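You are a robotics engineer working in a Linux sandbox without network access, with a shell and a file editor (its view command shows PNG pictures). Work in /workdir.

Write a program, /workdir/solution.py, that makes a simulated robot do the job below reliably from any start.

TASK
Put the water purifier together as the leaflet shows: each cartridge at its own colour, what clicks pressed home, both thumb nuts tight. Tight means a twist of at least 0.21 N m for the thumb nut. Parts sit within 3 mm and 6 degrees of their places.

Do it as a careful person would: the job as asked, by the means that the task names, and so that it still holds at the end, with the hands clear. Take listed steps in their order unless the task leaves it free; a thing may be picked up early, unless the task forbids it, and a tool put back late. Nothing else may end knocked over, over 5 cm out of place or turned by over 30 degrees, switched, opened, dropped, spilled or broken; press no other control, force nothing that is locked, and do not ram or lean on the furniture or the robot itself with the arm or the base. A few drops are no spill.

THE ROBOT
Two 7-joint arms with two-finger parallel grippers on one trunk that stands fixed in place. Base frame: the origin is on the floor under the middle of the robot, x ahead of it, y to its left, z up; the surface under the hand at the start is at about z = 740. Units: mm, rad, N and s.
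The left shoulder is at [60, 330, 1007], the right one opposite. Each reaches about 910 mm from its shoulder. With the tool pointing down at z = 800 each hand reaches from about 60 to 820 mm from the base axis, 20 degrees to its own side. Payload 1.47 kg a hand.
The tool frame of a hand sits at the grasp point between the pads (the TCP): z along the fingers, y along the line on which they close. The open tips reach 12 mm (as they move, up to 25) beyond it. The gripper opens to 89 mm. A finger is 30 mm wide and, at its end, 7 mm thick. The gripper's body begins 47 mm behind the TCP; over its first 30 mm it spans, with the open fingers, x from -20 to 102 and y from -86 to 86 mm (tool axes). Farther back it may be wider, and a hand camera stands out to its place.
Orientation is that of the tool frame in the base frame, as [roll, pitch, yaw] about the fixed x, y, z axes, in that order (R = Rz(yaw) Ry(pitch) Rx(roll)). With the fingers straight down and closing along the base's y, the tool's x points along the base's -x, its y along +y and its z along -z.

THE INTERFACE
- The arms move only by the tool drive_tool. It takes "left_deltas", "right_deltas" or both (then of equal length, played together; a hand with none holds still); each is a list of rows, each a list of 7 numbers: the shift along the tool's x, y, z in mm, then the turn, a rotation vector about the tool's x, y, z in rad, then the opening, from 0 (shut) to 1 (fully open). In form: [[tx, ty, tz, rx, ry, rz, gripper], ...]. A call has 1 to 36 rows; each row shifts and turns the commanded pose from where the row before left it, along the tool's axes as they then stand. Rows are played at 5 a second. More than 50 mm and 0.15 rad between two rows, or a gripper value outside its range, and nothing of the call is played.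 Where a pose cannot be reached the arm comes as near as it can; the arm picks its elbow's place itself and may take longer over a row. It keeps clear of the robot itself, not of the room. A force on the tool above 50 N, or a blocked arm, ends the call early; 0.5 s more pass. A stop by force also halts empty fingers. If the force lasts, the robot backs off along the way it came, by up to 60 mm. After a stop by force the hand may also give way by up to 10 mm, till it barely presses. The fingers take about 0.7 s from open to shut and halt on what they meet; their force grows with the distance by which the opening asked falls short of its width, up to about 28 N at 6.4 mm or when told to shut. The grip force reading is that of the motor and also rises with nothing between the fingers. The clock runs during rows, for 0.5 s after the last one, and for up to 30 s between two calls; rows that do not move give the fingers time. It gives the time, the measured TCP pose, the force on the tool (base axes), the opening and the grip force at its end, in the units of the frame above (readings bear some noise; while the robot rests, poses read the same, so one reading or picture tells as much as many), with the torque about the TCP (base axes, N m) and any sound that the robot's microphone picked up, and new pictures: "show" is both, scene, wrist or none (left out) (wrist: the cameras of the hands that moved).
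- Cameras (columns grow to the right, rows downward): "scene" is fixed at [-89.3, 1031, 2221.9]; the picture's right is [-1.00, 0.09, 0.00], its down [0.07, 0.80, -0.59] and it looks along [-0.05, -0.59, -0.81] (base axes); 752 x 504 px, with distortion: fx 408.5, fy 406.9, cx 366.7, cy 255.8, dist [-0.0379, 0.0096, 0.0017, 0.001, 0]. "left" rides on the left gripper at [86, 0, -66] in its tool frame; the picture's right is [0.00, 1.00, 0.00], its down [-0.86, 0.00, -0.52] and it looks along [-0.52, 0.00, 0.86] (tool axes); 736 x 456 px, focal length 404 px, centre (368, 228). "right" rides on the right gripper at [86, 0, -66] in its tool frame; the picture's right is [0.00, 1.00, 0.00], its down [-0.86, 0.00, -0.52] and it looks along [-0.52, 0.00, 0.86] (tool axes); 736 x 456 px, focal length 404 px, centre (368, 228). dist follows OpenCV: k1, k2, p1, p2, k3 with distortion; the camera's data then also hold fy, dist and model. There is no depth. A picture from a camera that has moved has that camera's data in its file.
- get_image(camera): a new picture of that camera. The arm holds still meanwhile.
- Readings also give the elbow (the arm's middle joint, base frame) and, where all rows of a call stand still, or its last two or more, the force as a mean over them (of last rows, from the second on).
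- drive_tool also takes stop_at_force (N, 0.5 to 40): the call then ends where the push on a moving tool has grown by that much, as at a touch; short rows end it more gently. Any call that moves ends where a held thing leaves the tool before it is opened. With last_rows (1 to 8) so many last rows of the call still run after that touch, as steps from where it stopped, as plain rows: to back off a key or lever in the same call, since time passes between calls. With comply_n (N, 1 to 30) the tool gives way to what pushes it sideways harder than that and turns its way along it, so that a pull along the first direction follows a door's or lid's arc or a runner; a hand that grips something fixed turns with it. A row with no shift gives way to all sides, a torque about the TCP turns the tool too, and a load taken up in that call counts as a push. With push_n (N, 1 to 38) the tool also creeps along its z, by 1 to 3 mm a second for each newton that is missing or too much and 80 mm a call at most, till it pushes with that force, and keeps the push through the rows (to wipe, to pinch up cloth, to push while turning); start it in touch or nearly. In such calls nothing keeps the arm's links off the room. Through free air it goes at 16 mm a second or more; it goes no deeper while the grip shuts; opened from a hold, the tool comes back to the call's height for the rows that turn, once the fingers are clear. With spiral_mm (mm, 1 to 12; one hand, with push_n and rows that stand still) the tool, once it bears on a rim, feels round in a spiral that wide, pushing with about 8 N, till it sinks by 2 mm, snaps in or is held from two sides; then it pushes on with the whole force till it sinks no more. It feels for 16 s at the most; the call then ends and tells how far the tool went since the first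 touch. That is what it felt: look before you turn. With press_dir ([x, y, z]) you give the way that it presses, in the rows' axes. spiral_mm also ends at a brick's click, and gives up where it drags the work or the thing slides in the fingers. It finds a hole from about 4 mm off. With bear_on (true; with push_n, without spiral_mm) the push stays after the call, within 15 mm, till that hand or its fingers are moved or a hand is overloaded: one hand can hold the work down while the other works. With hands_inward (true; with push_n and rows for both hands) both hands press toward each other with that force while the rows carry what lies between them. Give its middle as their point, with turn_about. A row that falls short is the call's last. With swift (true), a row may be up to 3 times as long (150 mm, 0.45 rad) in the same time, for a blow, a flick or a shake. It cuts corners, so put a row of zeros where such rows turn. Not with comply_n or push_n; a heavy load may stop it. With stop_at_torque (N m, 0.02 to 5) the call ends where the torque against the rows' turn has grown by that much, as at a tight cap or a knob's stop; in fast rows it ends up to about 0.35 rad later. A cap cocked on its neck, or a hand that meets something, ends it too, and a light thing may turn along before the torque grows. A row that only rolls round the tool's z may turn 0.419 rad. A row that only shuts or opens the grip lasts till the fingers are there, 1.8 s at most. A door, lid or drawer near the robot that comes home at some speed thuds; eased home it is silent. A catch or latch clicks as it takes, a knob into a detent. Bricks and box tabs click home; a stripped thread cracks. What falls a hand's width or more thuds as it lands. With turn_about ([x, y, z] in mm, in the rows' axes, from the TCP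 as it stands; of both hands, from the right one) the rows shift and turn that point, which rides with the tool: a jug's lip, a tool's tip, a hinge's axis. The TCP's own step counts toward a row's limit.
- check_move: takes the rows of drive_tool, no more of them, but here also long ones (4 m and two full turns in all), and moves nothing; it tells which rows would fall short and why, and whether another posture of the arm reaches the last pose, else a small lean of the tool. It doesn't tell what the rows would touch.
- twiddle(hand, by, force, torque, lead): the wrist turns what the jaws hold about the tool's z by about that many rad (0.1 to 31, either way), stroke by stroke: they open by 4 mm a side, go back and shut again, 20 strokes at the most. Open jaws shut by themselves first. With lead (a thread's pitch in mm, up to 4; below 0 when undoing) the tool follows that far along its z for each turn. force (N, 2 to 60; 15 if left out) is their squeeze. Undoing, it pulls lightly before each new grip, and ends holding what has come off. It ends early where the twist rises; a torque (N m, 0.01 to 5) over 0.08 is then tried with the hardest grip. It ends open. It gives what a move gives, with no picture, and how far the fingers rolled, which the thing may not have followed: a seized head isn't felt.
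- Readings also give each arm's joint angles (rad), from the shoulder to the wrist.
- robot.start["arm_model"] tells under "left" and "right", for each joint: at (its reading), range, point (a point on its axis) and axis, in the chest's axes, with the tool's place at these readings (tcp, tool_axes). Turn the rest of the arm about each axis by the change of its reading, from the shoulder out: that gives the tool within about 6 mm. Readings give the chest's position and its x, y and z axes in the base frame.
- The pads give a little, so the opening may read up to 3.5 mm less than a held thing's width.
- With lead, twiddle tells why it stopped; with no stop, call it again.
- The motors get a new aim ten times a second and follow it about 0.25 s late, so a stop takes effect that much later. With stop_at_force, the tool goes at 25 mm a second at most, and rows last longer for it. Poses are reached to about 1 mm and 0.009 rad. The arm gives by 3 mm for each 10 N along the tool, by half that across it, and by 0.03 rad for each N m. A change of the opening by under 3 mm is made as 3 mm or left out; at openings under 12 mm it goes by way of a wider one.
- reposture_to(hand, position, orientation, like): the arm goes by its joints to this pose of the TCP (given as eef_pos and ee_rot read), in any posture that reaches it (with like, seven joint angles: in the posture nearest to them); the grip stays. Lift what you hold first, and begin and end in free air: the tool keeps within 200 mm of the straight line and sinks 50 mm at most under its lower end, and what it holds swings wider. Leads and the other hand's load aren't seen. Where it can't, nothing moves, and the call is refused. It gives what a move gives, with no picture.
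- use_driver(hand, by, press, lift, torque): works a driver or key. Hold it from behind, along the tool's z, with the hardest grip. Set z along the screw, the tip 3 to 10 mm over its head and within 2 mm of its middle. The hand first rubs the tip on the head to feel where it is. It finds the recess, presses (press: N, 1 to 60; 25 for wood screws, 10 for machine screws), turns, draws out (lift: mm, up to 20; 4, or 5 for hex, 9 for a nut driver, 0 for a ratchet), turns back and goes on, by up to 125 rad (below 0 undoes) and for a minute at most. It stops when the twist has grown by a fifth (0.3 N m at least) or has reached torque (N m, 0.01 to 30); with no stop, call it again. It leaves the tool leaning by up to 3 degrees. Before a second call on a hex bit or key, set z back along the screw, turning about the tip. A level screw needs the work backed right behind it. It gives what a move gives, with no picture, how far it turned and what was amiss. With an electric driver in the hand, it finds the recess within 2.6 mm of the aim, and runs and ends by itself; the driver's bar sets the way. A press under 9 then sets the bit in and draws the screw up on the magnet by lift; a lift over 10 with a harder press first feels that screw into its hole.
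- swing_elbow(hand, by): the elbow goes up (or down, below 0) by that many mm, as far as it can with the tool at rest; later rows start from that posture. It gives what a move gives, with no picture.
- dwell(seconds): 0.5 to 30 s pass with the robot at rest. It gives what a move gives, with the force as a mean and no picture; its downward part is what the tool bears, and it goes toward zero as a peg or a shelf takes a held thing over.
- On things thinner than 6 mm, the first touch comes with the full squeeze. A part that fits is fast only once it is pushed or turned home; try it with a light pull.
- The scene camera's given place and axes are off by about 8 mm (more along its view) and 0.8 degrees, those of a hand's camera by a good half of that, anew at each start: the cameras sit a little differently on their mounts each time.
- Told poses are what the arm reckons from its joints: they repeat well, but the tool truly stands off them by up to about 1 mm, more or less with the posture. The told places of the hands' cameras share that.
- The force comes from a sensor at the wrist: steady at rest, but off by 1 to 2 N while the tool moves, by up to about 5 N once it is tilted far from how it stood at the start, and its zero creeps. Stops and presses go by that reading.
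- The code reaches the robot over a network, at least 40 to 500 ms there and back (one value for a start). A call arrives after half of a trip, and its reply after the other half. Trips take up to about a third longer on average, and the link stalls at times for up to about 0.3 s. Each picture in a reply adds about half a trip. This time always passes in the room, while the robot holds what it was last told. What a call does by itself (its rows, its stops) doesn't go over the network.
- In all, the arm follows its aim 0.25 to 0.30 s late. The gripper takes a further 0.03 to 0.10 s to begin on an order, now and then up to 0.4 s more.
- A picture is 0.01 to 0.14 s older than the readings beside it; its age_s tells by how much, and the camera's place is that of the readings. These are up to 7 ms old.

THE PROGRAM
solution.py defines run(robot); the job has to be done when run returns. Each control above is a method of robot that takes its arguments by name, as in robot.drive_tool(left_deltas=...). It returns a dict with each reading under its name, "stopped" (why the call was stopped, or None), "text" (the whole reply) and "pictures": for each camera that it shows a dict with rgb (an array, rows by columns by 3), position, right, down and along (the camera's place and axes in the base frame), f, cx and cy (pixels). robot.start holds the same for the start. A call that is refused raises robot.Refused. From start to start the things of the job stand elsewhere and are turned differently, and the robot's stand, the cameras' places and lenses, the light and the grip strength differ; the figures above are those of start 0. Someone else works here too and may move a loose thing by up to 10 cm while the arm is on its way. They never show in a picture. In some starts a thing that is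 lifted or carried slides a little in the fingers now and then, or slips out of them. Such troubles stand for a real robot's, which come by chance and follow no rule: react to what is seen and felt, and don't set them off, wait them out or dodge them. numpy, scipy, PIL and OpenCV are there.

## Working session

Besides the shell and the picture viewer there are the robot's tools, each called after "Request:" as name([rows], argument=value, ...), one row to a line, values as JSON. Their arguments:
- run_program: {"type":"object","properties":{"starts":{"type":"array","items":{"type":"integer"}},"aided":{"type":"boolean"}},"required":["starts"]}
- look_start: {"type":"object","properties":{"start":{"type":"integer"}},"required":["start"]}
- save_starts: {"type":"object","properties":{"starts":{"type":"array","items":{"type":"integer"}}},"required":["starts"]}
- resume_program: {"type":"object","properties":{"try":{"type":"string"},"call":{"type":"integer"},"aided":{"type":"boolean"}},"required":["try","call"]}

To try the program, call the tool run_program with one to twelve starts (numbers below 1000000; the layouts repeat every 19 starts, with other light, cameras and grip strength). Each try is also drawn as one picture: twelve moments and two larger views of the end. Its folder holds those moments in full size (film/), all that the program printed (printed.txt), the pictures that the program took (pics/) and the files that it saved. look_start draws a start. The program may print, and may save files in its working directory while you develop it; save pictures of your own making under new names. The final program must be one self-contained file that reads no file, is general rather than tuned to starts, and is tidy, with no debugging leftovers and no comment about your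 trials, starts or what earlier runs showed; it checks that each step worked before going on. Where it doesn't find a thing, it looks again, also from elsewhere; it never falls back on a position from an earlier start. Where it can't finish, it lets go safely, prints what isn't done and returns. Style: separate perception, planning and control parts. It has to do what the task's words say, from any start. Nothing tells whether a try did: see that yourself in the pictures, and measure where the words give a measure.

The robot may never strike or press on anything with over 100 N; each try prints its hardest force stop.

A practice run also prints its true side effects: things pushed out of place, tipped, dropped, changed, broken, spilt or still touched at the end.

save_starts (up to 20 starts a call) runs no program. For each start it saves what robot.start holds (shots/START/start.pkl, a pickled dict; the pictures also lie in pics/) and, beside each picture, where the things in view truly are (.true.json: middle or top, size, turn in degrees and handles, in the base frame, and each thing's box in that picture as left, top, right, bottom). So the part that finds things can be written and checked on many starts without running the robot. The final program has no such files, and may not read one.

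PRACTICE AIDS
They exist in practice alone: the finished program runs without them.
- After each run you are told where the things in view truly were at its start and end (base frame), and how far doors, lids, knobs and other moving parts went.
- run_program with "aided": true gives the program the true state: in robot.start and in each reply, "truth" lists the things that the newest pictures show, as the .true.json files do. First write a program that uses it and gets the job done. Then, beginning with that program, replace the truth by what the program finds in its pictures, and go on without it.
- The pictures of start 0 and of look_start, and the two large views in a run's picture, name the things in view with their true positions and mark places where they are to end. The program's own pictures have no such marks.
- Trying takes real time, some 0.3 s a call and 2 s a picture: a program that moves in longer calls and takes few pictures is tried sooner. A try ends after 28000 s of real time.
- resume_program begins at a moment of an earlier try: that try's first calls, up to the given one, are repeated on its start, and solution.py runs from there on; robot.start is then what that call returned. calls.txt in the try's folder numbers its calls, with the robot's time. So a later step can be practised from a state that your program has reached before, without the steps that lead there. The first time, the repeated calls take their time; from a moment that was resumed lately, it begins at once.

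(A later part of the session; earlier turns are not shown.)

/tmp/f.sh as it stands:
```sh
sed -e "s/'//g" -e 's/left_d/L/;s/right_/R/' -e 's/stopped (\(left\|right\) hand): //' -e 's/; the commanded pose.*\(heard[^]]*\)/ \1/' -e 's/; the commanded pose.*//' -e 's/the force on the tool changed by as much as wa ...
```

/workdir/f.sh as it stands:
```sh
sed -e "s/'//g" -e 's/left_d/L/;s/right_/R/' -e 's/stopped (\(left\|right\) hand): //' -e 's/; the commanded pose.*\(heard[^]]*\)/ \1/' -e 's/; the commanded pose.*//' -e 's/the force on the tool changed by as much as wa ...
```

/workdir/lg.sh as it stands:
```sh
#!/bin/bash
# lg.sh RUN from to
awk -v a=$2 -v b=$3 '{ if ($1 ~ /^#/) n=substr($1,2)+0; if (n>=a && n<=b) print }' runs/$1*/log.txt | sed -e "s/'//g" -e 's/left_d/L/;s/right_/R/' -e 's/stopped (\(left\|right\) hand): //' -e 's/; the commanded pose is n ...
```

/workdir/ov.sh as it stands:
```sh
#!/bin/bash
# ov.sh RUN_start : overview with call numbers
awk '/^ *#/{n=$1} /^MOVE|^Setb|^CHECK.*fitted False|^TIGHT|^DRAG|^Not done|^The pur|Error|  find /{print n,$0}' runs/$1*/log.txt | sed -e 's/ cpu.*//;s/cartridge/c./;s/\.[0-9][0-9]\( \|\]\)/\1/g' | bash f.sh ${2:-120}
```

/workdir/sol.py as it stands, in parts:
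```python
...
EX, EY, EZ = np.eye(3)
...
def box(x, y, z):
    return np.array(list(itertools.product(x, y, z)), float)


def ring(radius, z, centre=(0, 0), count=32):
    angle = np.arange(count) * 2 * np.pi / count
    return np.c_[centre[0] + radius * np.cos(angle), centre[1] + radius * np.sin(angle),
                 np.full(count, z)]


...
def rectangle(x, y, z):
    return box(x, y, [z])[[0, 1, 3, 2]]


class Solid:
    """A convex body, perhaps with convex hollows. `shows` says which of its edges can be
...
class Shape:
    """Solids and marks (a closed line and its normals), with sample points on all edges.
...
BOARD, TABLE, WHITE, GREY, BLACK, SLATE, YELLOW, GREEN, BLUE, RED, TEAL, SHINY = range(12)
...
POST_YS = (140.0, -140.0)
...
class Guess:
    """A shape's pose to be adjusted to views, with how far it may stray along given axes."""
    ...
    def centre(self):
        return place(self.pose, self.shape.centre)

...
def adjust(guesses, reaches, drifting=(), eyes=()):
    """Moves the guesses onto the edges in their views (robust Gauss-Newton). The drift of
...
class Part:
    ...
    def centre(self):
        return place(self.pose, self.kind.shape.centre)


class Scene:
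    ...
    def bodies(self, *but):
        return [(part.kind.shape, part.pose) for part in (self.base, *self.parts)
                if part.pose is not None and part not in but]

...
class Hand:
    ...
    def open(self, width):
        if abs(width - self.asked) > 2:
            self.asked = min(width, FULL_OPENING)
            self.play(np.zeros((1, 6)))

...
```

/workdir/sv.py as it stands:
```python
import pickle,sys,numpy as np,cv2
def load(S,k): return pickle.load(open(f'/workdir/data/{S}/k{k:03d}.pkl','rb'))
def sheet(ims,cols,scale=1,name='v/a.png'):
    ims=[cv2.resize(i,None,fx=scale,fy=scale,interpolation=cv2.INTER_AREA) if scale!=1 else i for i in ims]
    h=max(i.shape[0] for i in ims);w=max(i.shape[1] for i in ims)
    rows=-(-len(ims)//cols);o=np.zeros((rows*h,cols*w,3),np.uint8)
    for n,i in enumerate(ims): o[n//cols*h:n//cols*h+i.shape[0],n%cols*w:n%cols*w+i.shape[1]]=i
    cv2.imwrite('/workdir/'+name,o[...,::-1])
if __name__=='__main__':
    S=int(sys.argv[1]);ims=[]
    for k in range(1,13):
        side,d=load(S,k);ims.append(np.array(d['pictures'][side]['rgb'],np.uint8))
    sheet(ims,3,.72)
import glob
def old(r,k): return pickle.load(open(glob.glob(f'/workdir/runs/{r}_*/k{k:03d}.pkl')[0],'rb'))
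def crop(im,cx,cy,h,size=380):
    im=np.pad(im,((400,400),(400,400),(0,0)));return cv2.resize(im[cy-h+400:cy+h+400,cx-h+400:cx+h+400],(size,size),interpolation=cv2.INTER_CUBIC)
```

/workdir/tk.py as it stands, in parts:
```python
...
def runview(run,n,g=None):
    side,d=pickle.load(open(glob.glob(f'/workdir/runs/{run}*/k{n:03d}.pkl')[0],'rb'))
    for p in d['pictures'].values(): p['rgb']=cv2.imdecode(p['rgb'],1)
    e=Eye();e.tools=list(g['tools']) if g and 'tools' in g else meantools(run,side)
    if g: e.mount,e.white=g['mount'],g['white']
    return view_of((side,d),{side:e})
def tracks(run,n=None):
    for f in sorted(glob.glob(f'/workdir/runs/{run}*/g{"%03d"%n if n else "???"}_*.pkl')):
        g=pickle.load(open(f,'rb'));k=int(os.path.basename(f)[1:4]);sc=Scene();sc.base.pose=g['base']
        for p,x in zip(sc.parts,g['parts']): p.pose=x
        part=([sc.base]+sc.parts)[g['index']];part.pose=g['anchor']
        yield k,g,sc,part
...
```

```bash
cd /workdir && for r in runs/029* runs/030*; do echo $r; grep -B2 "CHECK bar\|CHECK grid" $r/log.txt | grep -v "track base" | bash f.sh 140 | grep -v "^--" | paste - - | cut -c1-170; done
```

```text
runs/029_start38
 track bar agree 0.99 due 845 shift [-0.15 0.02 -1.71] turn [ 0.47 -0.04 -0.22] at [630.99 -86.16 873.1 ]	CHECK bar clicked False fitted True
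 track grid agree 0.97 due 2373 shift [-0.26 0.93 0.67] turn [-0.13 -0.17 0.05] at [ 546.8 -120.6 770.9]	CHECK grid clicked False fitted True
runs/029_start39
 track bar agree 0.99 due 845 shift [ 0.57 0. -1.57] turn [0.85 0.33 0.07] at [647.29 -35.86 873.49]	CHECK bar clicked False fitted True
 track grid agree 0.95 due 2501 shift [ 0.34 -0.61 0.79] turn [ 0.21 0.5 -0.29] at [567.81 -80.84 771.93]	CHECK grid clicked False fitted True
runs/029_start40
 track bar agree 0.99 due 860 shift [-0.09 -0.51 -1.49] turn [-0.41 0.41 0.14] at [646.94 -86.11 872.82]	CHECK bar clicked False fitted True
 track grid agree 0.91 due 2335 shift [0.42 0.09 1.1 ] turn [-0.02 -0.11 0.03] at [ 566.8 -130.66 771.25]	CHECK grid clicked False fitted True
runs/029_start41
runs/029_start42
 track bar agree 0.99 due 864 shift [-0.65 0.01 -2.24] turn [0.65 0.09 0.27] at [693.32 -36.63 871.87]	CHECK bar clicked False fitted True
 track grid agree 0.96 due 2640 shift [-0.17 0.59 0.81] turn [-0.23 0.07 -0.3 ] at [612.96 -80.86 770.81]	CHECK grid clicked False fitted True
runs/029_start45
 track bar agree 0.97 due 842 shift [ 0.49 0. -2.35] turn [0.6 0.27 0.27] at [646.11 -84.69 871.53]	CHECK bar clicked False fitted True
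 track grid agree 0.93 due 2422 shift [-0.74 0.86 0.87] turn [-0.09 -0.24 -0.13] at [ 564.17 -128.75 770.78]	CHECK grid clicked False fitted True
runs/030_start43
 track bar agree 0.99 due 844 shift [ 0.58 0. -1.42] turn [ 1.12 0.29 -0. ] at [647. -85.27 873.76]	CHECK bar clicked False fitted True
 track grid agree 0.94 due 2435 shift [0.42 0.02 0.85] turn [-0.12 0.04 -0.25] at [ 566.21 -129.77 771.67]	CHECK grid clicked False fitted True
runs/030_start44
 track bar agree 0.99 due 848 shift [ 0.97 -0.69 -2.51] turn [-0.66 0.41 -0.09] at [646.76 64.15 872.43]	CHECK bar clicked False fitted False
 track bar agree 0.97 due 913 shift [ 0.35 -0.04 -2.72] turn [ 0.21 0.06 -0.07] at [646.21 64.71 872.14]	CHECK bar clicked False fitted False
 track bar agree 0.99 due 838 shift [ 0.61 0. -1.82] turn [0.59 0.08 0.09] at [647.58 65.05 872.99]	CHECK bar clicked False fitted True
 track grid agree 0.95 due 2593 shift [0.88 0.75 0.68] turn [ 0.01 -0.13 -0.06] at [569.03 22.44 771.91]	CHECK grid clicked False fitted True
runs/030_start46
 track bar agree 0.91 due 918 shift [-0.85 -0.3 2.97] turn [ 1.36 -0.26 0.54] at [694.48 14.79 877.75]	CHECK bar clicked False fitted False
 track bar agree 0.96 due 853 shift [ 0.54 0. -1.58] turn [0.97 0.08 0.13] at [695.88 14.55 872.98]	CHECK bar clicked False fitted True
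 track grid agree 0.95 due 2578 shift [-0.18 0.93 0.85] turn [-0.13 0.04 0.02] at [614.91 -28.88 771.08]	CHECK grid clicked False fitted True
runs/030_start47
 track bar agree 0.99 due 780 shift [ 0.67 -0.45 -2.71] turn [-0.72 0.76 -0.03] at [646.77 13.25 871.44]	CHECK bar clicked False fitted False
 track bar agree 0.99 due 917 shift [ 0.01 -0.88 -2.58] turn [-0.89 0.22 0.28] at [645.99 12.92 870.97]	CHECK bar clicked False fitted False
 track bar agree 0.99 due 855 shift [-0.06 -0.61 -2.37] turn [-0.58 0.64 -0.02] at [645.83 13.06 871.14]	CHECK bar clicked False fitted True
 track grid agree 0.98 due 2629 shift [ 0.24 -0.27 0.78] turn [ 0.48 -0.02 -0.15] at [566.37 -31.86 770.32]	CHECK grid clicked False fitted True
runs/030_start48
 track bar agree 0.96 due 860 shift [ 0.11 0. -1.17] turn [ 0.16 0.14 -0.01] at [646.18 15.11 873.12]	CHECK bar clicked False fitted True
 track grid agree 0.99 due 2598 shift [-0.5 0.13 0.76] turn [ 0.1 0.1 -0.24] at [564.36 -30.21 770.88]	CHECK grid clicked False fitted True
runs/030_start49
 track bar agree 0.99 due 851 shift [ 0.81 0. -1.82] turn [1.09 0.34 0.15] at [646.66 -35.16 872.71]	CHECK bar clicked False fitted True
 track grid agree 0.97 due 2623 shift [-0.17 -0.35 0.92] turn [0.21 0.3 0.01] at [564.92 -80.6 771.28]	CHECK grid clicked False fitted True
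runs/030_start50
 track bar agree 0.99 due 845 shift [-0.09 -0. -2.33] turn [-0.45 0.18 -0.33] at [645.46 14.22 872.43]	CHECK bar clicked False fitted True
 track grid agree 0.97 due 2570 shift [-0.09 0.86 0.78] turn [ 0.19 0.29 -0.12] at [566.62 -28.69 770.62]	CHECK grid clicked False fitted True
```

```bash
cd /workdir && Z=1 python tk.py 030_start47 182 200 256 261 && ./lg.sh 030_start43 208 221 400 | grep -v route | bash f.sh 150
```

```text
 #208 t425.5 drive {R: 1x[0,0,0,0,0,0,0.41],show: wrist} -> [638.9,-91.5,945.2] F [-0.2,0.1,0.2] Tz -0.01 w 35.7
 track base agree 0.94 due 1986 shift [ 0.15 -0.22 -0.13] turn [-0.01 0.05 0. ] at [609.86 -85.31 824.03]
 track bar agree 0.99 due 844 shift [ 0.58 0. -1.42] turn [ 1.12 0.29 -0. ] at [647. -85.27 873.76]
CHECK bar clicked False fitted True
MOVE thumb nut left goal cost 0+0+0.3 lean 0 0 from [441.45 190.68 747.87] to [646.57 54.73 877.48]
 #209 t428.6 drive {L: 1x[0,0,0,0,0,0,0.53]} -> [280.1,449.9,1080.3] F [0.6,0.3,0.4] Tz 0 w 46.9
 #210 t430.9 repos {positi: [280,-450,1080],like: [-0.5,-0.78,0,2.36,-0,1.56,-0.5]} -> [279,-450.6,1079.6] F [-0.4,-0.1,0.4] Tz 0 w 35.7 q [-0.48,-0.7
 #211 t433.9 repos {positi: [441.45,190.69,818.1],like: [0.35,0.05,-0,2.47,0,0.63,-2.41]} -> [441.4,190.7,818] F [0.3,0.5,0.2] Tz -0.01 w 46.9 q [0.24
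 #212 t434.7 drive {L: 1x[0,0,0,0,0,0,0.53],show: wrist} -> [441.4,190.8,818] F [0.3,0.2,0.1] Tz -0.01 w 46.9
 track thumb nut agree 0.96 due 427 shift [ 0.53 -0.22 0.36] turn [ 0.27 -0.37 0.17] at [441.99 190.47 748.23]
 #213 t438.1 drive {L: 13x[0.01,-0.04,3.82,-0,-0,-0,0.53],stop_a: 6} -> [441.6,190.8,768.7] F [0.3,-0.2,0.4] Tz 0 w 46.9
 #214 t439.3 drive {L: 1x[0,0,0,0,0,0,0]} -> [441.7,190.9,768.7] F [0.2,-0.3,0.6] Tz -0.01 w 0
Setback: the fingers did not close on the thumb nut
 #215 t440.3 drive {L: 1x[0,0,0,0,0,0,0.11]} -> [441.7,190.9,768.7] F [0.4,0,0.3] Tz -0.01 w 10.1
 #216 t441.7 drive {L: 4x[-0.03,0.14,-12.56,0,0,0,0.11]} -> [440.8,190.8,819.5] F [0.3,0.1,0.2] Tz 0 w 10.1
 #217 t443.1 drive {L: 1x[0,0,0,0,0,0,1]} -> [441,190.7,819.5] F [0.6,0,0.5] Tz 0 w 88.9
 #218 t448.4 repos {positi: [407.89,170.78,959],like: [0.68,-0.43,-0.01,2.58,-0.68,0.89,1.6]} -> [408.1,171,958.9] F [0.2,0.4,-0.5] Tz -0.03 w 88.9 q 
 #219 t449.2 drive {L: 1x[0,0,0,0,0,0,1],show: wrist} -> [408.1,170.8,958.9] F [0.5,0.3,-0.4] Tz -0.01 w 88.9
 #220 t453.3 repos {positi: [441.99,142.05,956.99],like: [0.41,-0.16,0,2.26,0.12,1,-1.22]} -> [441.6,142.3,957] F [0.3,-0.2,0] Tz -0.01 w 88.9 q [0.46
 #221 t454.1 drive {L: 1x[0,0,0,0,0,0,1],show: wrist} -> [441.5,142.3,957] F [0.2,-0.1,-0.1] Tz -0.01 w 88.9
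 find thumb nut True [457.85 258.83 747.75] up [-0. -0. 1.] agree 0.97 cpu 0.5
MOVE thumb nut left goal cost 0+0+0.3 lean 0 0 from [457.85 258.83 747.75] to [646.57 54.73 877.48]
```

View /workdir/v/a.png

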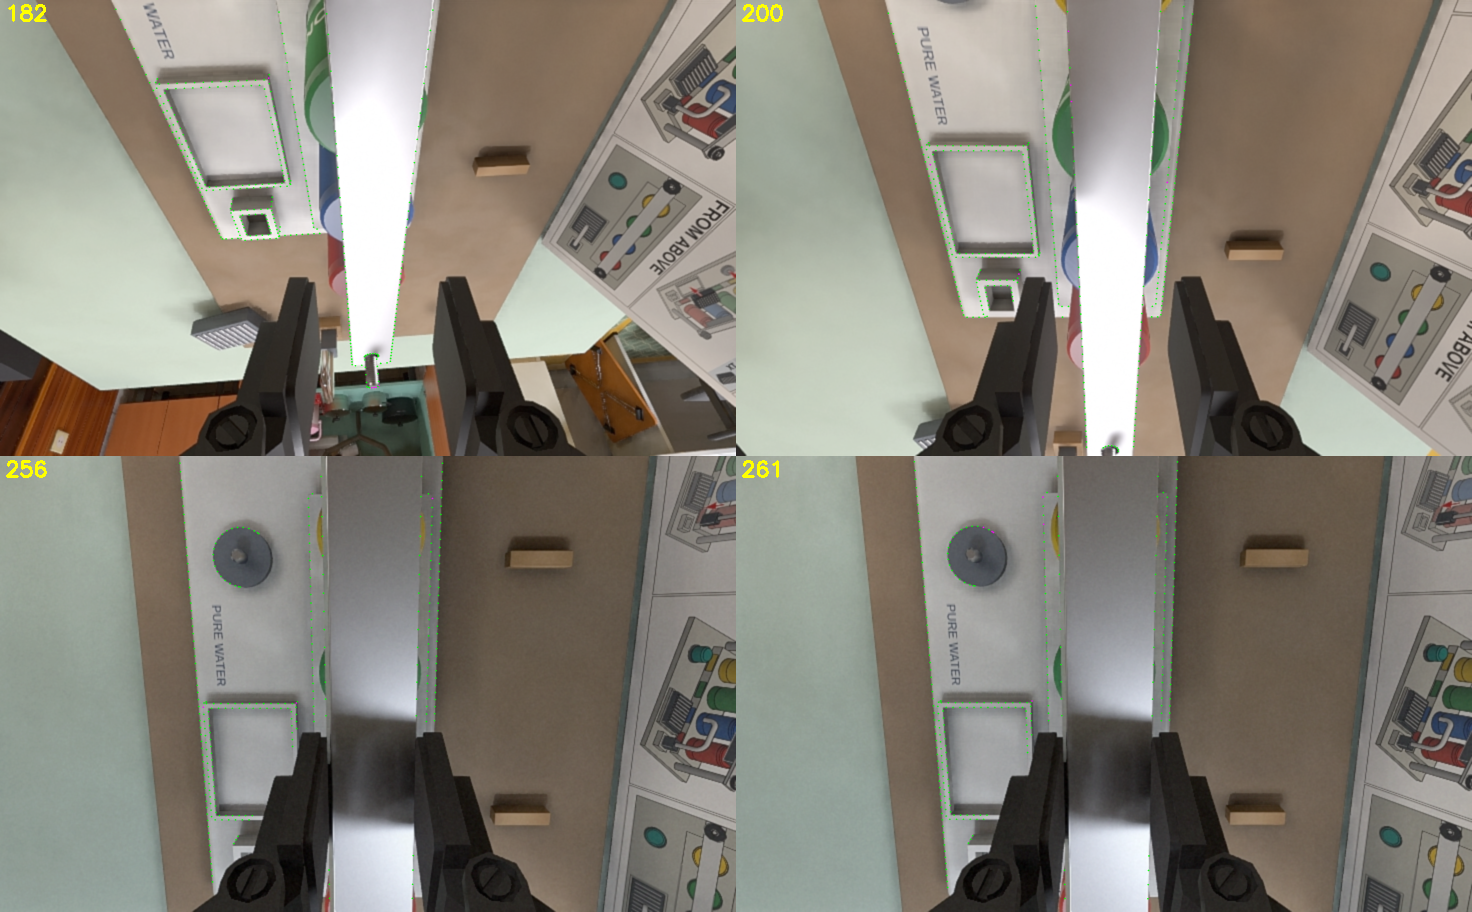

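```bash
cd /workdir && ./lg.sh 030_start46 212 242 400 | grep -v route | bash f.sh 170; python - <<'E'
import json,glob
for f in glob.glob('shots/2[0-1]/pics/*scene.true.json')+glob.glob('shots/2[0-1]/*scene.true.json'):
    d=json.load(open(f))
    for t in (d if isinstance(d,list) else d.get('things',d)):
        if 'bar' in str(t): print(t)
E
```

```text
 #212 t523.4 drive {L: 5x[2.97,-0.81,-1.91,-0,-0,-0,0],stop_a: 10} -> [688.2,28.4,940.5] F [-0.1,0.1,-1.6] Tz 0 w 26.4
 #213 t524.5 drive {L: 1x[0,0,0,0,0,0,0],show: wrist} -> [688.2,28.3,940.2] F [-0.1,0.1,-1.6] Tz 0.01 w 26.4
 track bar agree 0.99 due 920 shift [ 0.35 0.01 -0.13] turn [-0.27 0.26 -0.44] at [695.2 14.17 913.29]
 track base agree 0.98 due 1508 shift [-0.14 0.04 0.03] turn [-0.01 -0.01 0. ] at [658.79 14.77 823.58]
 #214 t526.3 drive {L: 3x[-2.79,0.93,1.79,0,-0,0,0]} -> [688.5,27.9,929.8] F [-0.3,0.2,-1.7] Tz 0.02 w 26.4
 #215 t528.6 drive {L: 16x[-1.61,0.48,1.03,0,0,0,0],stop_a: 5,comply: 3} -> [688.5,28.3,922.2] F [0.1,0,0] Tz -0.06 w 26.4 q ["stopped in row 8: FORCE
 #216 t530.3 drive {L: 18x[-1.56,0.47,0.99,0,0,0,0],stop_a: 6,comply: 3} -> [688.7,28.3,922.1] F [-0.5,0,0.6] Tz -0.03 w 26.4 q ["stopped in row 4: FORCE
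 #217 t532.2 drive {L: 5x[2.95,-0.79,-1.94,-0,-0,-0,0],stop_a: 10} -> [688.3,28.4,939.8] F [-0.3,0.3,-1.8] Tz 0.02 w 26.4
 #218 t533.3 drive {L: 1x[0,0,0,0,0,0,0],show: wrist} -> [688.4,28.3,940.2] F [0.1,0.3,-1.7] Tz -0.02 w 26.4
 track bar agree 0.99 due 920 shift [ 0.19 0.02 -0.26] turn [-0.24 -0.09 -0.37] at [695.32 14.65 913.59]
 track base agree 0.98 due 1523 shift [-0.07 0.15 -0. ] turn [ 0.01 -0.02 -0.01] at [658.71 14.92 823.57]
 #219 t535.1 drive {L: 3x[-2.81,0.93,1.78,0,0,0,0]} -> [687.8,28.3,930] F [-0.3,-0.2,-1.5] Tz 0.04 w 26.4
 #220 t537.4 drive {L: 16x[-1.6,0.5,1.03,0,0,0,0],stop_a: 5,comply: 3} -> [688.4,28.1,922.1] F [-0.4,-0.2,0.2] Tz 0.04 w 26.4 q ["stopped in row 8: FORCE
 #221 t545.4 drive {L: 3x[0,0,0,0,0,0,0],push_n: 10,spiral: 6,press_: [-0.81,0.26,0.52]} -> [689.6,23.5,897] F [-0.5,0.4,-0.4] Tz 0.05 w 26.4 q [the left tool went since 
 #222 t547 drive {L: 5x[-1.53,0.51,0.99,0,0,0,0],stop_a: 6,comply: 3} -> [689.7,23.5,896.9] F [-0.7,0,0.5] Tz 0.12 w 26.4 q ["stopped in row 4: FORCE
 #223 t548.4 drive {L: 1x[0,0,0,0,0,0,0.41]} -> [689.6,23.5,896.8] F [-0.4,-0.1,-0.3] Tz 0.05 w 36.7
 #224 t550.1 drive {L: 4x[0,0,-12.5,0,0,0,0.41]} -> [682.5,65.4,922.9] F [-0.6,0.1,-0.5] Tz 0.07 w 36.7
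 #225 t551.2 drive {L: 1x[0,0,0,0,0,0,0.41],show: wrist} -> [682.6,65.2,922.7] F [-0.4,-0.2,-0.5] Tz 0.04 w 36.7
 track base agree 0.98 due 1609 shift [0.09 0.19 0.03] turn [-0.03 -0. 0. ] at [658.8 15.11 823.6 ]
 track bar agree 0.91 due 918 shift [-0.85 -0.3 2.97] turn [ 1.36 -0.26 0.54] at [694.48 14.79 877.75]
CHECK bar clicked False fitted False
MOVE bar left goal cost 0+0.1+0.6 lean 19 20 from [694.48 14.79 877.75] to [695.33 15.08 871.78]
 #226 t553.3 drive {L: 2x[2.1,16.91,-10.35,-0,0,0,0.41]} -> [645.5,80.6,927.5] F [-0.4,0,-0.7] Tz 0.04 w 36.7
 #227 t555.6 repos {positi: [694.09,29.67,944.2],like: [0.35,0.78,0,1.03,0.32,1.23,-1.31]} -> [694.9,30.4,943.7] F [-0.4,0.1,-0.2] Tz 0.01 w 36.7 q [0.33,0.78,0.02,1.03,0
 #228 t557 drive {L: 1x[0,0,0,0,0,0,0.5]} -> [694.5,30.1,944] F [-0.1,-0.1,-0.1] Tz 0 w 44.9
 #229 t558.1 drive {L: 1x[0,0,0,0,0,0,0.5],show: wrist} -> [694.5,30.1,944] F [-0.1,0,-0.1] Tz 0 w 44.9
 track bar agree 0.95 due 854 shift [ 1.5 0.55 -1.57] turn [ 0.68 0.38 -0.45] at [695.98 15.34 876.18]
 #230 t559.5 drive {L: 1x[-0.27,-2,6.41,-0.01,-0.01,0.01,0.5]} -> [696,28,937.5] F [-0.1,0.2,-0.3] Tz 0 w 44.9
 #231 t562.8 drive {L: 12x[0,0,3.75,-0,0,0,0.5],stop_a: 6} -> [696.1,13.8,894.2] F [-0.1,0.4,-0.1] Tz 0.02 w 44.9
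 #232 t564.1 drive {L: 1x[0,0,0,0,0,0,0]} -> [696.3,14,894.6] F [-0.2,0,-0.1] Tz 0.01 w 26
 #233 t567.7 drive {L: 13x[0.59,0,-1.83,0,0,0,0],stop_a: 7} -> [696.2,13.8,920.1] F [-0.1,0,-1.2] Tz 0 w 26
 #234 t568.8 drive {L: 1x[0,0,0,0,0,0,0],show: wrist} -> [695.9,13.9,919.5] F [-0.2,0.1,-1.5] Tz 0.01 w 26
 track bar agree 0.98 due 582 shift [-1.33 -0.07 2.25] turn [-0.08 1.33 0.08] at [695.81 15.71 898.81]
 #235 t570.4 drive {L: 1x[7.92,0.02,-23.67,-0,0,-0,0]} -> [695.8,13.8,944.3] F [-0.1,0.5,-0.8] Tz 0.01 w 26
 #236 t571.6 repos {positi: [695.26,13.44,959.27],like: [0.37,0.83,-0.01,0.9,0.32,1.3,-1.27]} -> [694.8,13.6,958.9] F [0,0.1,-1.8] Tz 0.01 w 26 q [0.38,0.83,-0.03,0.91,0.
 #237 t573.5 drive {L: 2x[-4.01,0.01,11.84,0,0,0,0],stop_a: 10} -> [695.5,13.5,934.4] F [-0.2,-0.2,-1.2] Tz 0.01 w 26
 #238 t574.6 drive {L: 1x[0,0,0,0,0,0,0],show: wrist} -> [695.5,13.6,934.4] F [0.1,0.1,-1.3] Tz 0 w 26
 track bar agree 0.98 due 602 shift [-0.82 -0.17 1.5 ] turn [-0.1 1.26 0.15] at [695.54 15.68 911.74]
 track base agree 0.97 due 2372 shift [-0.05 -0.17 -0.19] turn [ 0.04 0.05 -0.01] at [658.75 14.94 823.41]
 #239 t576 drive {L: 1x[0.14,0.17,2.78,0,-0.02,-0,0]} -> [695.7,13,931.6] F [-0.2,0.1,-1.2] Tz 0.01 w 26
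 #240 t577.1 drive {L: 1x[0,0,0,0,0,0,0],show: wrist} -> [695.6,12.8,931.6] F [-0.2,-0.1,-1.4] Tz 0.01 w 26
 track bar agree 0.98 due 611 shift [-0.36 0.04 0.66] turn [-0. 0.53 -0.03] at [695.83 15.31 908.36]
 track base agree 0.99 due 2391 shift [ 0.24 -0.06 -0.07] turn [ 0.02 0.02 -0.01] at [659. 14.88 823.34]
 #241 t578.7 drive {L: 2x[-0.57,-0.15,2.64,-0,-0,0,0]} -> [696.1,12.3,925.6] F [0,0,-1.4] Tz 0 w 26
 #242 t580.9 drive {L: 16x[-0.57,0,1.88,0,0,0,0],stop_a: 5,comply: 3} -> [695.8,12.2,919.9] F [-0.1,-0.3,0.8] Tz -0.01 w 26 q ["stopped in row 7: FORCE
{'name': 'clamp bar', 'centre': [755.0, -85.0, 764.0], 'size': [308.0, 26.0, 6.0], 'yaw': -90.0, 'tilt': 0, 'foot_top_z': [761.0, 767.0], 'box': [110, 256, 130, 281]}
{'name': 'clamp bar', 'centre': [755.0, -35.0, 764.0], 'size': [308.0, 26.0, 6.0], 'yaw': -90.0, 'tilt': 0, 'foot_top_z': [761.0, 767.0], 'box': [143, 253, 158, 316]}
```

```bash
cd /workdir && ./ov.sh 030_start46 130 | grep bar; ./lg.sh 030_start46 178 212 400 | grep -v route | bash f.sh 190; grep -h "spiral" runs/030*/log.txt runs/029*/log.txt | sed -e 's/.*press_/press_/' | cut -c1-330 | head -30
```

```text
#26 find bar True [804 14 763] up [ 0. -0. 1.] agree 1.00
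#191 MOVE bar left goal cost 3+8.6+7.4 lean 60 58 from [804 14 763] to [695.4 15 871]
#225 CHECK bar clicked False fitted False
#225 MOVE bar left goal cost 0+0.1+0.6 lean 19 20 from [694 14 877] to [695 15 871]
 #178 t443.6 drive {L: 1x[0,0,0,0,0,0,0.47],show: wrist} -> [373.2,-42.5,820] F [0.2,-0.1,0.2] Tz 0 w 41.1
 track link agree 0.96 due 697 shift [0.15 0.27 0.02] turn [-0.3 -0.14 -0.09] at [380.23 -39.34 750.27]
 #179 t447.6 drive {L: 13x[-0.02,0.04,3.85,0,-0,0,0.47],stop_a: 6} -> [381.1,-39.6,770.8] F [0,0,0] Tz 0.01 w 41.1
 #180 t449.2 drive {L: 1x[0,0,0,0,0,0,0]} -> [380.7,-39.9,771.2] F [0.1,0.2,0.2] Tz 0.01 w 24
 #181 t451.1 drive {L: 5x[-0.83,-0.02,-4.93,0,0,0,0],stop_a: 7} -> [380.2,-39.7,796.2] F [0,-0.1,-0.5] Tz 0 w 24
 #182 t452.2 drive {L: 1x[0,0,0,0,0,0,0],show: wrist} -> [380.1,-39.7,795.8] F [0,0,-0.6] Tz 0 w 24
 track link agree 0.98 due 723 shift [-0.02 -0.01 0.7 ] turn [-0.01 -0.41 0.05] at [380.38 -39.62 774.31]
 #183 t457.6 repos {positi: [658.04,89.45,937.89],like: [0.33,0.59,-0,1.33,0.17,1.18,1.84]} -> [658.1,89.4,938.2] F [-0.1,-0.1,-0.2] Tz 0.01 w 24 q [0.34,0.59,-0.02,1.32,0.19,1.18,1.83]
 #184 t460.5 drive {L: 3x[-3.25,12.39,10.66,0,0,0,0],stop_a: 10} -> [695.3,74.7,907.8] F [0,0.2,0] Tz 0.01 w 24
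 #185 t461.6 drive {L: 1x[0,0,0,0,0,0,0],show: wrist} -> [695,74.8,907.7] F [0,0.1,-0.6] Tz 0 w 24
 track link agree 0.93 due 747 shift [ 0.09 -0. 0.1 ] turn [-0.24 0.11 -0.07] at [694.99 74.61 886.1 ]
 track base agree 0.92 due 1859 shift [ 0.25 0.64 -0.21] turn [-0.03 -0. -0.02] at [658.72 15.29 823.4 ]
 #186 t463.4 drive {L: 3x[0.77,0.14,3.29,0,-0,0,0]} -> [695.3,75.8,897.7] F [0.1,0,-0.3] Tz 0 w 24
 #187 t466.3 drive {L: 9x[0.34,0.01,1.97,0,0,0,0],stop_a: 5,comply: 3} -> [695.6,75.1,884] F [0.2,-0.1,0.9] Tz -0.01 w 24 q ["stopped in row 9: FORCE
 #188 t470.5 drive {L: 24x[0.32,0.01,1.9,0,0,0,0],stop_a: 30,comply: 3} -> [695.3,74.8,882.6] F [-2.8,0.4,1.5] Tz 0.02 w 24 q [heard: snap,"stopped in row 17: FORCE
 #189 t471.8 drive {L: 1x[0,0,0,0,0,0,0.38]} -> [695.8,74.7,882.2] F [0.1,-0.2,0.2] Tz 0 w 34.3
 #190 t473.5 drive {L: 4x[-0,0,-12.5,0,0,0,0.38]} -> [695.9,84,931.1] F [0.1,0.2,-0.3] Tz 0 w 34.3
 #191 t474.7 drive {L: 1x[0,0,0,0,0,0,0.38],show: wrist} -> [695.8,83.9,930.9] F [0.2,0,-0.2] Tz 0 w 34.3
 track base agree 0.97 due 2015 shift [ 0.11 -0.02 -0.06] turn [ 0.02 -0. 0.03] at [658.83 15.26 823.34]
 track link agree 0.97 due 695 shift [-0.04 -0. 0.63] turn [ 0.73 -0.07 -0.13] at [695.41 75.21 861.62]
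CHECK link clicked True fitted True
MOVE bar left goal cost 3+8.6+7.4 lean 60 58 from [804.43 14.74 763.63] to [695.4 15.21 871.48]
 #192 t477.6 drive {L: 1x[0.67,0.37,-24.12,0,0,0,0.38]} -> [695.7,88.1,954.1] F [0.1,0,-0.3] Tz -0.01 w 34.3
 #193 t484 repos {positi: [784.52,109.56,947.04],like: [0.05,0.95,0,0.99,1.12,1.19,-2.13]} -> [784.4,109.4,947.1] F [-0.2,0,-0.6] Tz 0.01 w 34.3 q [0.04,0.94,0.04,1,1.09,1.18,-2.12]
 #194 t490.6 drive {L: 8x[-11.15,4.01,13.22,0,0,0,0.38],stop_a: 10} -> [792.4,67.6,811.7] F [0,-0.1,-0.4] Tz 0 w 34.3
 #195 t491.7 drive {L: 1x[0,0,0,0,0,0,0.38],show: wrist} -> [792.4,67.7,811.8] F [-0.2,0,-0.5] Tz 0.02 w 34.3
 track bar agree 0.99 due 988 shift [ 0.64 -0.31 -0.42] turn [-0.2 1.29 -0.06] at [805.08 14.44 763.21]
 #196 t495.6 drive {L: 13x[-0.05,-0.12,3.89,-0,0,-0,0.38],stop_a: 6} -> [801,25,786.3] F [-0.1,-0.2,-0.2] Tz 0.01 w 34.3
 #197 t497 drive {L: 1x[0,0,0,0,0,0,0]} -> [801.1,25,786.3] F [-0.3,0,-0.4] Tz 0.06 w 26.4
 #198 t498.9 drive {L: 5x[4.09,-1.35,-2.54,0,0,0,0],stop_a: 7} -> [800.8,24.1,811.3] F [-0.3,0,-1.7] Tz 0.02 w 26.4
 #199 t500 drive {L: 1x[0,0,0,0,0,0,0],show: wrist} -> [800.7,24.2,810.9] F [-0.3,-0.1,-1.7] Tz 0.03 w 26.4
 track bar agree 0.98 due 921 shift [-2.74 -2.5 4.23] turn [-1.77 0.34 -2.75] at [808.44 11.24 784.25]
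 #200 t502 drive {L: 3x[21.99,-6.85,-13.19,0,0,-0,0]} -> [799.3,23.5,890.6] F [-0.4,0.2,-1.7] Tz 0.04 w 26.4
 #201 t504 repos {positi: [689.49,27.66,965.34],like: [0.2,0.6,0.02,1.49,1.19,1.03,-2.13]} -> [689.6,27.9,965.7] F [-0.3,0.1,-1.3] Tz 0.03 w 26.4 q [0.15,0.61,0.09,1.49,1.15,1.01,-2.12]
 #202 t505.9 drive {L: 2x[-10.34,2.53,6.55,0,0,0,0],stop_a: 10} -> [689.3,27.4,939.7] F [-0.1,0.1,-1.6] Tz 0 w 26.4
 #203 t507.1 drive {L: 1x[0,0,0,0,0,0,0],show: wrist} -> [689.5,27.4,940] F [-0.4,0.1,-1.3] Tz 0.04 w 26.4
 track bar agree 0.98 due 914 shift [ 0.28 -0.03 1.04] turn [-0.67 -0.14 -0.98] at [695.59 13.73 912.51]
 track base agree 0.99 due 1428 shift [ 0. -0.21 0.1 ] turn [-0.01 -0. -0.03] at [658.83 15.05 823.43]
 #204 t508.7 drive {L: 2x[-4.21,1.36,2.14,0.01,0,0.01,0]} -> [688.7,28.3,930.5] F [-0.2,-0.1,-1.6] Tz 0.02 w 26.4
 #205 t511 drive {L: 16x[-1.62,0.44,1.02,0,0,0,0],stop_a: 5,comply: 3} -> [689.2,28.3,922.3] F [-0.1,-0.1,0.5] Tz -0.06 w 26.4 q ["stopped in row 8: FORCE
 #206 t512.7 drive {L: 18x[-1.56,0.43,0.98,0,0,0,0],stop_a: 6,comply: 3} -> [689.3,28.3,922.2] F [0.1,-0.1,0.5] Tz -0.06 w 26.4 q ["stopped in row 4: FORCE
 #207 t514.6 drive {L: 5x[3.02,-0.73,-1.96,-0,-0,-0,0],stop_a: 10} -> [689,28.3,941] F [-0.3,0,-1.8] Tz 0.03 w 26.4
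 #208 t515.7 drive {L: 1x[0,0,0,0,0,0,0],show: wrist} -> [688.9,28.3,940.5] F [-0.3,0,-1.8] Tz 0.02 w 26.4
 track bar agree 0.97 due 916 shift [ 0.35 -0.04 0.27] turn [-0.41 0.34 -0.61] at [695.4 13.92 913.35]
 track base agree 0.99 due 1442 shift [ 0.09 -0.32 0.11] turn [-0.01 -0.02 0. ] at [658.92 14.73 823.54]
 #209 t517.5 drive {L: 3x[-2.72,0.88,1.75,0,-0,0,0]} -> [688.7,27.9,930.6] F [-0.4,0,-1.6] Tz 0.03 w 26.4
 #210 t519.9 drive {L: 16x[-1.61,0.46,1.03,0,0,0,0],stop_a: 5,comply: 3} -> [688.6,28.5,922.5] F [0.1,-0.2,-0.1] Tz 0.03 w 26.4 q ["stopped in row 8: FORCE
 #211 t521.5 drive {L: 18x[-1.56,0.46,1,0,0,0,0],stop_a: 6,comply: 3} -> [688.8,28.4,922.4] F [-0.5,-0.1,0.1] Tz 0.08 w 26.4 q ["stopped in row 4: FORCE
 #212 t523.4 drive {L: 5x[2.97,-0.81,-1.91,-0,-0,-0,0],stop_a: 10} -> [688.2,28.4,940.5] F [-0.1,0.1,-1.6] Tz 0 w 26.4
press_': [-0.01, -0.0, 1.0]} -> [642.9, -225.7, 914.0] F [-4.1, -0.4, 1.9] Tz -0.01 w 30.1 q  ['the right tool went since the first touch: [-1.7, -0.5, -0.1]', 'stopped in row 3 (right hand): it sank and bears again, or is held from two sides; the commanded pose is now the measured one']
press_': [-0.0, -0.03, 1.0]} -> [648.4, 205.3, 912.5] F [0.0, 0.0, -0.1] Tz 0.01 w 29.4 q  ['the left tool went since the first touch: [1.6, 0.1, -1.1]', 'stopped in row 3 (left hand): it sank and bears again, or is held from two sides; the commanded pose is now the measured one']
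press_': [-0.53, 0.0, 0.85]} -> [695.9, -46.5, 883.8] F [0.6, -0.2, 1.1] Tz 0.05 w 24.0 q  ['the right tool went since the first touch: [0.2, 0.8, -8.9]', 'stopped in row 3 (right hand): it sank and bears again, or is held from two sides; the commanded pose is now the measured one']
press_': [-0.81, 0.26, 0.52]} -> [689.6, 23.5, 897.0] F [-0.5, 0.4, -0.4] Tz 0.05 w 26.4 q  ['the left tool went since the first touch: [0.9, -4.6, -25.2]', 'stopped in row 3 (left hand): it sank and bears again, or is held from two sides; the commanded pose is now the measured one']
press_': [-0.3, 0.01, 0.95]} -> [696.0, 14.9, 894.2] F [-0.2, 0.2, 0.8] Tz 0.04 w 26.0 q  ['the left tool went since the first touch: [-0.1, 2.9, -25.5]', 'stopped in row 3 (left hand): it sank and bears again, or is held from two sides; the commanded pose is now the measured one']
press_': [0.34, -0.08, 0.94]} -> [644.7, 13.1, 896.5] F [2.3, -0.8, -0.2] Tz -0.12 w 25.9 q  ['the left tool went since the first touch: [0.8, -1.0, -24.9]', 'stopped in row 3 (left hand): it sank and bears again, or is held from two sides; the commanded pose is now the measured one']
press_': [0.01, -0.0, 1.0]} -> [645.6, 11.1, 886.0] F [1.8, -0.1, 0.0] Tz -0.03 w 25.5 q  ['the left tool went since the first touch: [-0.6, -3.0, -25.1]', 'stopped in row 3 (left hand): it sank and bears again, or is held from two sides; the commanded pose is now the measured one']
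press_': [0.31, 0.01, 0.95]} -> [645.7, -126.4, 916.9] F [2.9, -1.0, 0.4] Tz -0.19 w 28.5 q  ['the left tool went since the first touch: [-0.5, 0.0, -0.1]', 'stopped in row 3 (left hand): it sank and bears again, or is held from two sides; the commanded pose is now the measured one']
press_': [0.15, -0.01, 0.99]} -> [642.3, -96.0, 882.1] F [-0.1, 0.1, 1.0] Tz -0.02 w 24.1 q  ['the right tool went since the first touch: [-3.3, 0.3, -11.3]', 'stopped in row 3 (right hand): it sank and bears again, or is held from two sides; the commanded pose is now the measured one']
press_': [-0.16, -0.1, 0.98]} -> [644.0, -36.0, 895.4] F [-0.3, -0.6, 0.2] Tz 0.02 w 26.4 q  ['the right tool went since the first touch: [0.1, -2.6, -24.8]', 'stopped in row 3 (right hand): it sank and bears again, or is held from two sides; the commanded pose is now the measured one']
press_': [0.18, 0.0, 0.98]} -> [645.9, -44.8, 882.2] F [-0.2, -0.4, 0.6] Tz -0.02 w 24.1 q  ['the right tool went since the first touch: [-1.4, -1.1, -9.5]', 'stopped in row 3 (right hand): it sank and bears again, or is held from two sides; the commanded pose is now the measured one']
press_': [-0.44, 0.01, 0.9]} -> [647.2, 73.9, 884.4] F [-1.6, 0.1, 0.9] Tz -0.05 w 24.1 q  ['the right tool went since the first touch: [-0.3, 1.6, -3.6]', 'stopped in row 3 (right hand): it sank and bears again, or is held from two sides; the commanded pose is now the measured one']
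press_': [0.01, 0.0, 1.0]} -> [632.8, -84.6, 924.4] F [-0.2, 1.8, 6.0] Tz 0.19 w 26.1 q  ['the right tool went since the first touch: [1.7, 1.7, -0.6]']
press_': [0.02, 0.01, 1.0]} -> [630.8, -87.5, 923.4] F [0.0, 0.0, 7.7] Tz -0.24 w 26.1 q  ['the right tool went since the first touch: [-0.8, -0.6, -0.8]']
press_': [0.02, 0.0, 1.0]} -> [629.5, -92.7, 922.6] F [1.5, -0.3, 6.4] Tz -0.05 w 26.1 q  ['the right tool went since the first touch: [-2.6, -5.8, -1.1]']
press_': [0.02, 0.0, 1.0]} -> [630.9, -92.8, 921.3] F [1.6, 0.0, 7.0] Tz 0.0 w 26.1 q  ['the right tool went since the first touch: [-1.0, -6.5, -1.0]']
press_': [-0.0, -0.0, 1.0]} -> [630.9, -86.8, 889.4] F [0.0, 0.5, 0.8] Tz 0.0 w 26.1 q  ['the right tool went since the first touch: [-0.6, -0.3, -24.2]', 'stopped in row 3 (right hand): it sank and bears again, or is held from two sides; the commanded pose is now the measured one']
press_': [-0.19, 0.02, 0.98]} -> [615.4, -226.6, 915.9] F [1.1, 0.4, 0.9] Tz 0.05 w 29.2 q  ['the right tool went since the first touch: [-2.5, -1.5, -11.9]', 'stopped in row 3 (right hand): it sank and bears again, or is held from two sides; the commanded pose is now the measured one']
press_': [-0.18, -0.01, 0.98]} -> [644.3, -92.6, 882.8] F [0.8, -0.4, -0.4] Tz -0.04 w 23.9 q  ['the right tool went since the first touch: [-3.2, 2.8, -12.2]', 'stopped in row 3 (right hand): it sank and bears again, or is held from two sides; the commanded pose is now the measured one']
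press_': [0.53, 0.0, 0.85]} -> [644.6, -173.3, 917.6] F [-0.6, 0.4, 1.1] Tz 0.02 w 28.5 q  ['the left tool went since the first touch: [-0.4, 3.1, -11.7]', 'stopped in row 3 (left hand): it sank and bears again, or is held from two sides; the commanded pose is now the measured one']
press_': [0.0, 0.01, 1.0]} -> [564.3, -156.8, 829.4] F [0.8, 0.2, -0.3] Tz 0.01 w 9.9 q  ['the right tool went since the first touch: [-2.7, -2.5, 0.3]', 'stopped in row 3 (right hand): it sank and bears again, or is held from two sides; the commanded pose is now the measured one']
```

```bash
cd /workdir && cat dv.py | head -60; cat > t32.py <<'E'
from tk import *
import sol
def shape(hw,th=6):
    x, y, faces = (-hw, hw), (-153.9, 153.9), ((0, -EZ), (th, EZ))
    return Shape([Solid(box(x, y, (0, th)), SHINY, "none")],[(rectangle(x, y, z), up) for z, up in faces]+[(ring(4.7, z, (0, post), 16), up) for post in POST_YS for z, up in faces], spacing=5.0)
S={h:shape(h) for h in (13.1,13.0,12.9,12.8)}
R={'blocks':[],'home':[]}
for r in sorted(glob.glob('runs/029*')+glob.glob('runs/030*')):
    run=os.path.basename(r)
    for k,g,sc,part in tracks(run):
        if g['kind']!='bar': continue
        if tuple(g['slack'])==(1,1,3,0.03,0.03,0.02): typ,z='home',g['base'][2,3]+125.5
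        elif tuple(g['slack'])==(2,2,0.6,0.02,0.02,0.05) and abs(g['anchor'][2,3]-761)<4: typ,z='blocks',g['base'][2,3]+15
        else: continue
        v=runview(run,k,g);row=[]
        for h,s in S.items():
            G=Guess(s,g['pose'],[v],sc.bodies(part),(3,3,10,0.03,0.03,0.03),lenient=True);adjust([G],(5,3.5,3,2.5));row.append(G.centre[2]-z)
        R[typ].append(row);print(run,k,typ,np.round(row,1),round(np.degrees(np.arccos(-v.tool[2,2]))))
for t in R: print(t,np.median(R[t],0).round(2),np.std(R[t],0).round(2))
E
OMP_NUM_THREADS=1 python t32.py
```

```text
import time,pickle,glob,sys
from sol import *
from sv import load,old,sheet,crop
np.set_printoptions(precision=2,suppress=True,linewidth=200)
def tool_of(d,side): return frame(d[side+'_eef_pos'],Rotation.from_euler('xyz',d[side+'_ee_rot']).as_matrix())
def view_of(sd,eyes):
    side,d=sd;v=View(d['pictures'][side],eyes[side],tool_of(d,side),d[side+'_gripper_width']);v.truth=d.get('truth');v.side=side;return v
def survey(S):
    eyes={s:Eye() for s in SIDES};return eyes,[view_of(load(S,k),eyes) for k in range(1,13)]
def truths(S):
    T=[]
    for k in range(1,13):
        for t in load(S,k)[1]['truth']:
            if not any(u['name']==t['name'] and norm(np.subtract(u['centre'],t['centre']))<8 for u in T if 'centre' in t): T.append(t)
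    return T
def draw(view,guesses,reach=2.5,z=2,box=None,gamma=.8):
    im=(255*(view.image/255.)**gamma).astype(np.uint8);im=cv2.resize(im,None,fx=z,fy=z,interpolation=cv2.INTER_CUBIC);P=[]
    for g in guesses:
        m=Match(view,g.shape,g.pose,g.others,reach,g.lenient);P.append(m.pixels)
        for p,o,t in zip(m.pixels,m.offsets,m.trust):
            cv2.circle(im,tuple(np.int32(((p+.5)*z-.5)*16)),16,(0,255,0) if abs(o)<1.3 and t>.3 else (255,0,255),-1,cv2.LINE_AA,4)
    if box:
        P=np.vstack(P)
        if not len(P): return np.zeros((box,box,3),np.uint8)
        c=(P.min(0)+P.max(0))/2*z;h=min(int(np.ptp(P,axis=0).max()/2*z+12*z),390)
        return crop(im,int(c[0]),int(c[1]),h,box)
    return im
def calibrated(S):
    eyes,V=survey(S);T,M,Dr=pickle.load(open('/workdir/cal.pkl','rb'))[S]
    for e,m in zip(eyes.values(),M): e.mount=m
    for v,d in zip(V,Dr): v.drift=d
    for s in SIDES:
        P=place(T,box((-30,30),(-60,0,60),[30.5]));c=[]
        for v in V:
            if v.side==s:
                px,ok=v.project(P);c.append(v.read(v.image,px[ok]))
        eyes[s].white=np.median(np.vstack(c),0)
    for v in V: v.paints=classify(v.image,v.eye.white)
    return eyes,V,T
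PAL=np.array([(150,90,40),(150,220,150),(255,255,255),(140,140,140),(0,0,0),(120,0,200),(240,220,0),(0,130,0),(0,0,255),(255,0,0),(0,220,220),(255,0,255)],np.uint8)
def saved(S):
    d=pickle.load(open(f'/workdir/sc/{S}.pkl','rb'));sc=Scene()
    for s,(m,w) in d['eyes'].items(): sc.eyes[s].mount,sc.eyes[s].white=m,w
    V=[view_of(load(S,k),sc.eyes) for k in range(1,13)]
    for v,x in zip(V,d['drift']): v.drift=x
    sc.base.pose,sc.board,sc.socket_paints=d['base'],d['board'],d['paints'];sc.map_furniture(V)
    for p,x in zip(sc.parts,d['parts']): p.pose=x
    return sc,V
029_start38 272 blocks [-1.2 -0.4  0.3  1. ] 14
029_start38 279 blocks [-1.  -0.4  0.2  0.9] 20
029_start38 407 home [-1.8 -0.8  0.3  1.2] 0
029_start39 181 blocks [-1.3 -0.1  1.1  2.3] 14
029_start39 196 home [-1.8 -0.4  0.7  1.8] 11
029_start40 189 blocks [0.  0.6 1.1 1.6] 32
029_start40 233 home [-2.  -0.8  0.2  1.1] 10
029_start42 169 blocks [-1.4 -0.3  0.8  1.9] 36
029_start42 175 blocks [-0.5 -0.1  0.3  0. ] 35
029_start42 205 blocks [-0.8 -0.4  0.  -0.4] 36
029_start42 237 blocks [-1.3 -1.  -0.6 -0.2] 36
029_start42 265 blocks [-0.7 -0.3  0.1  0.5] 36
029_start42 277 blocks [-0.8 -0.4  0.1 -0.4] 36
029_start42 316 blocks [-1.6 -0.9 -0.3  0.5] 25
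029_start42 332 blocks [-1.7 -0.6  0.6  1.7] 22
029_start42 349 home [-2.3 -1.2 -0.1  1. ] 20
029_start45 208 blocks [-1.4 -0.2  1.   2.1] 14
029_start45 222 home [-2.5 -1.4 -0.2  1. ] 12
030_start43 191 blocks [-1.   0.1  1.3  2.4] 14
030_start43 208 home [-1.5 -0.3  0.8  1.9] 10
030_start44 163 blocks [-2.2 -1.5 -0.7  0.1] 14
030_start44 177 home [-2.9 -1.9 -1.  -0.2] 12
030_start44 194 home [-2.9 -1.8 -1.1 -0.2] 0
030_start44 220 home [-1.9 -0.9  0.1  1.3] 21
030_start46 195 blocks [-1.5 -0.5  0.5  1.5] 60
030_start46 225 home [3.3 4.  4.8 5.5] 59
030_start46 247 home [-1.6 -0.4  1.   2.2] 21
030_start47 166 blocks [-1.2 -0.6 -0.   0.7] 22
030_start47 182 home [-3.1 -2.4 -1.7 -1. ] 21
030_start47 200 home [-3.  -1.8 -1.1  0.2] 1
030_start47 313 home [-2.8 -2.  -1.   0.1] 11
030_start48 188 blocks [-0.   1.1  2.4  3.5] 22
030_start48 204 home [-1.3 -0.2  1.1  2.3] 20
030_start49 165 blocks [-1.   0.1  1.1  2.2] 14
030_start49 184 home [-1.9 -0.8  0.3  1.3] 11
030_start50 167 blocks [-1.4 -0.2  1.1  2.4] 22
030_start50 186 home [-2.5 -1.3 -0.2  1. ] 15
blocks [-1.15 -0.36  0.41  1.23] [0.52 0.53 0.72 1.07]
home [-2.02 -0.89  0.14  1.12] [1.42 1.38 1.4  1.38]
```

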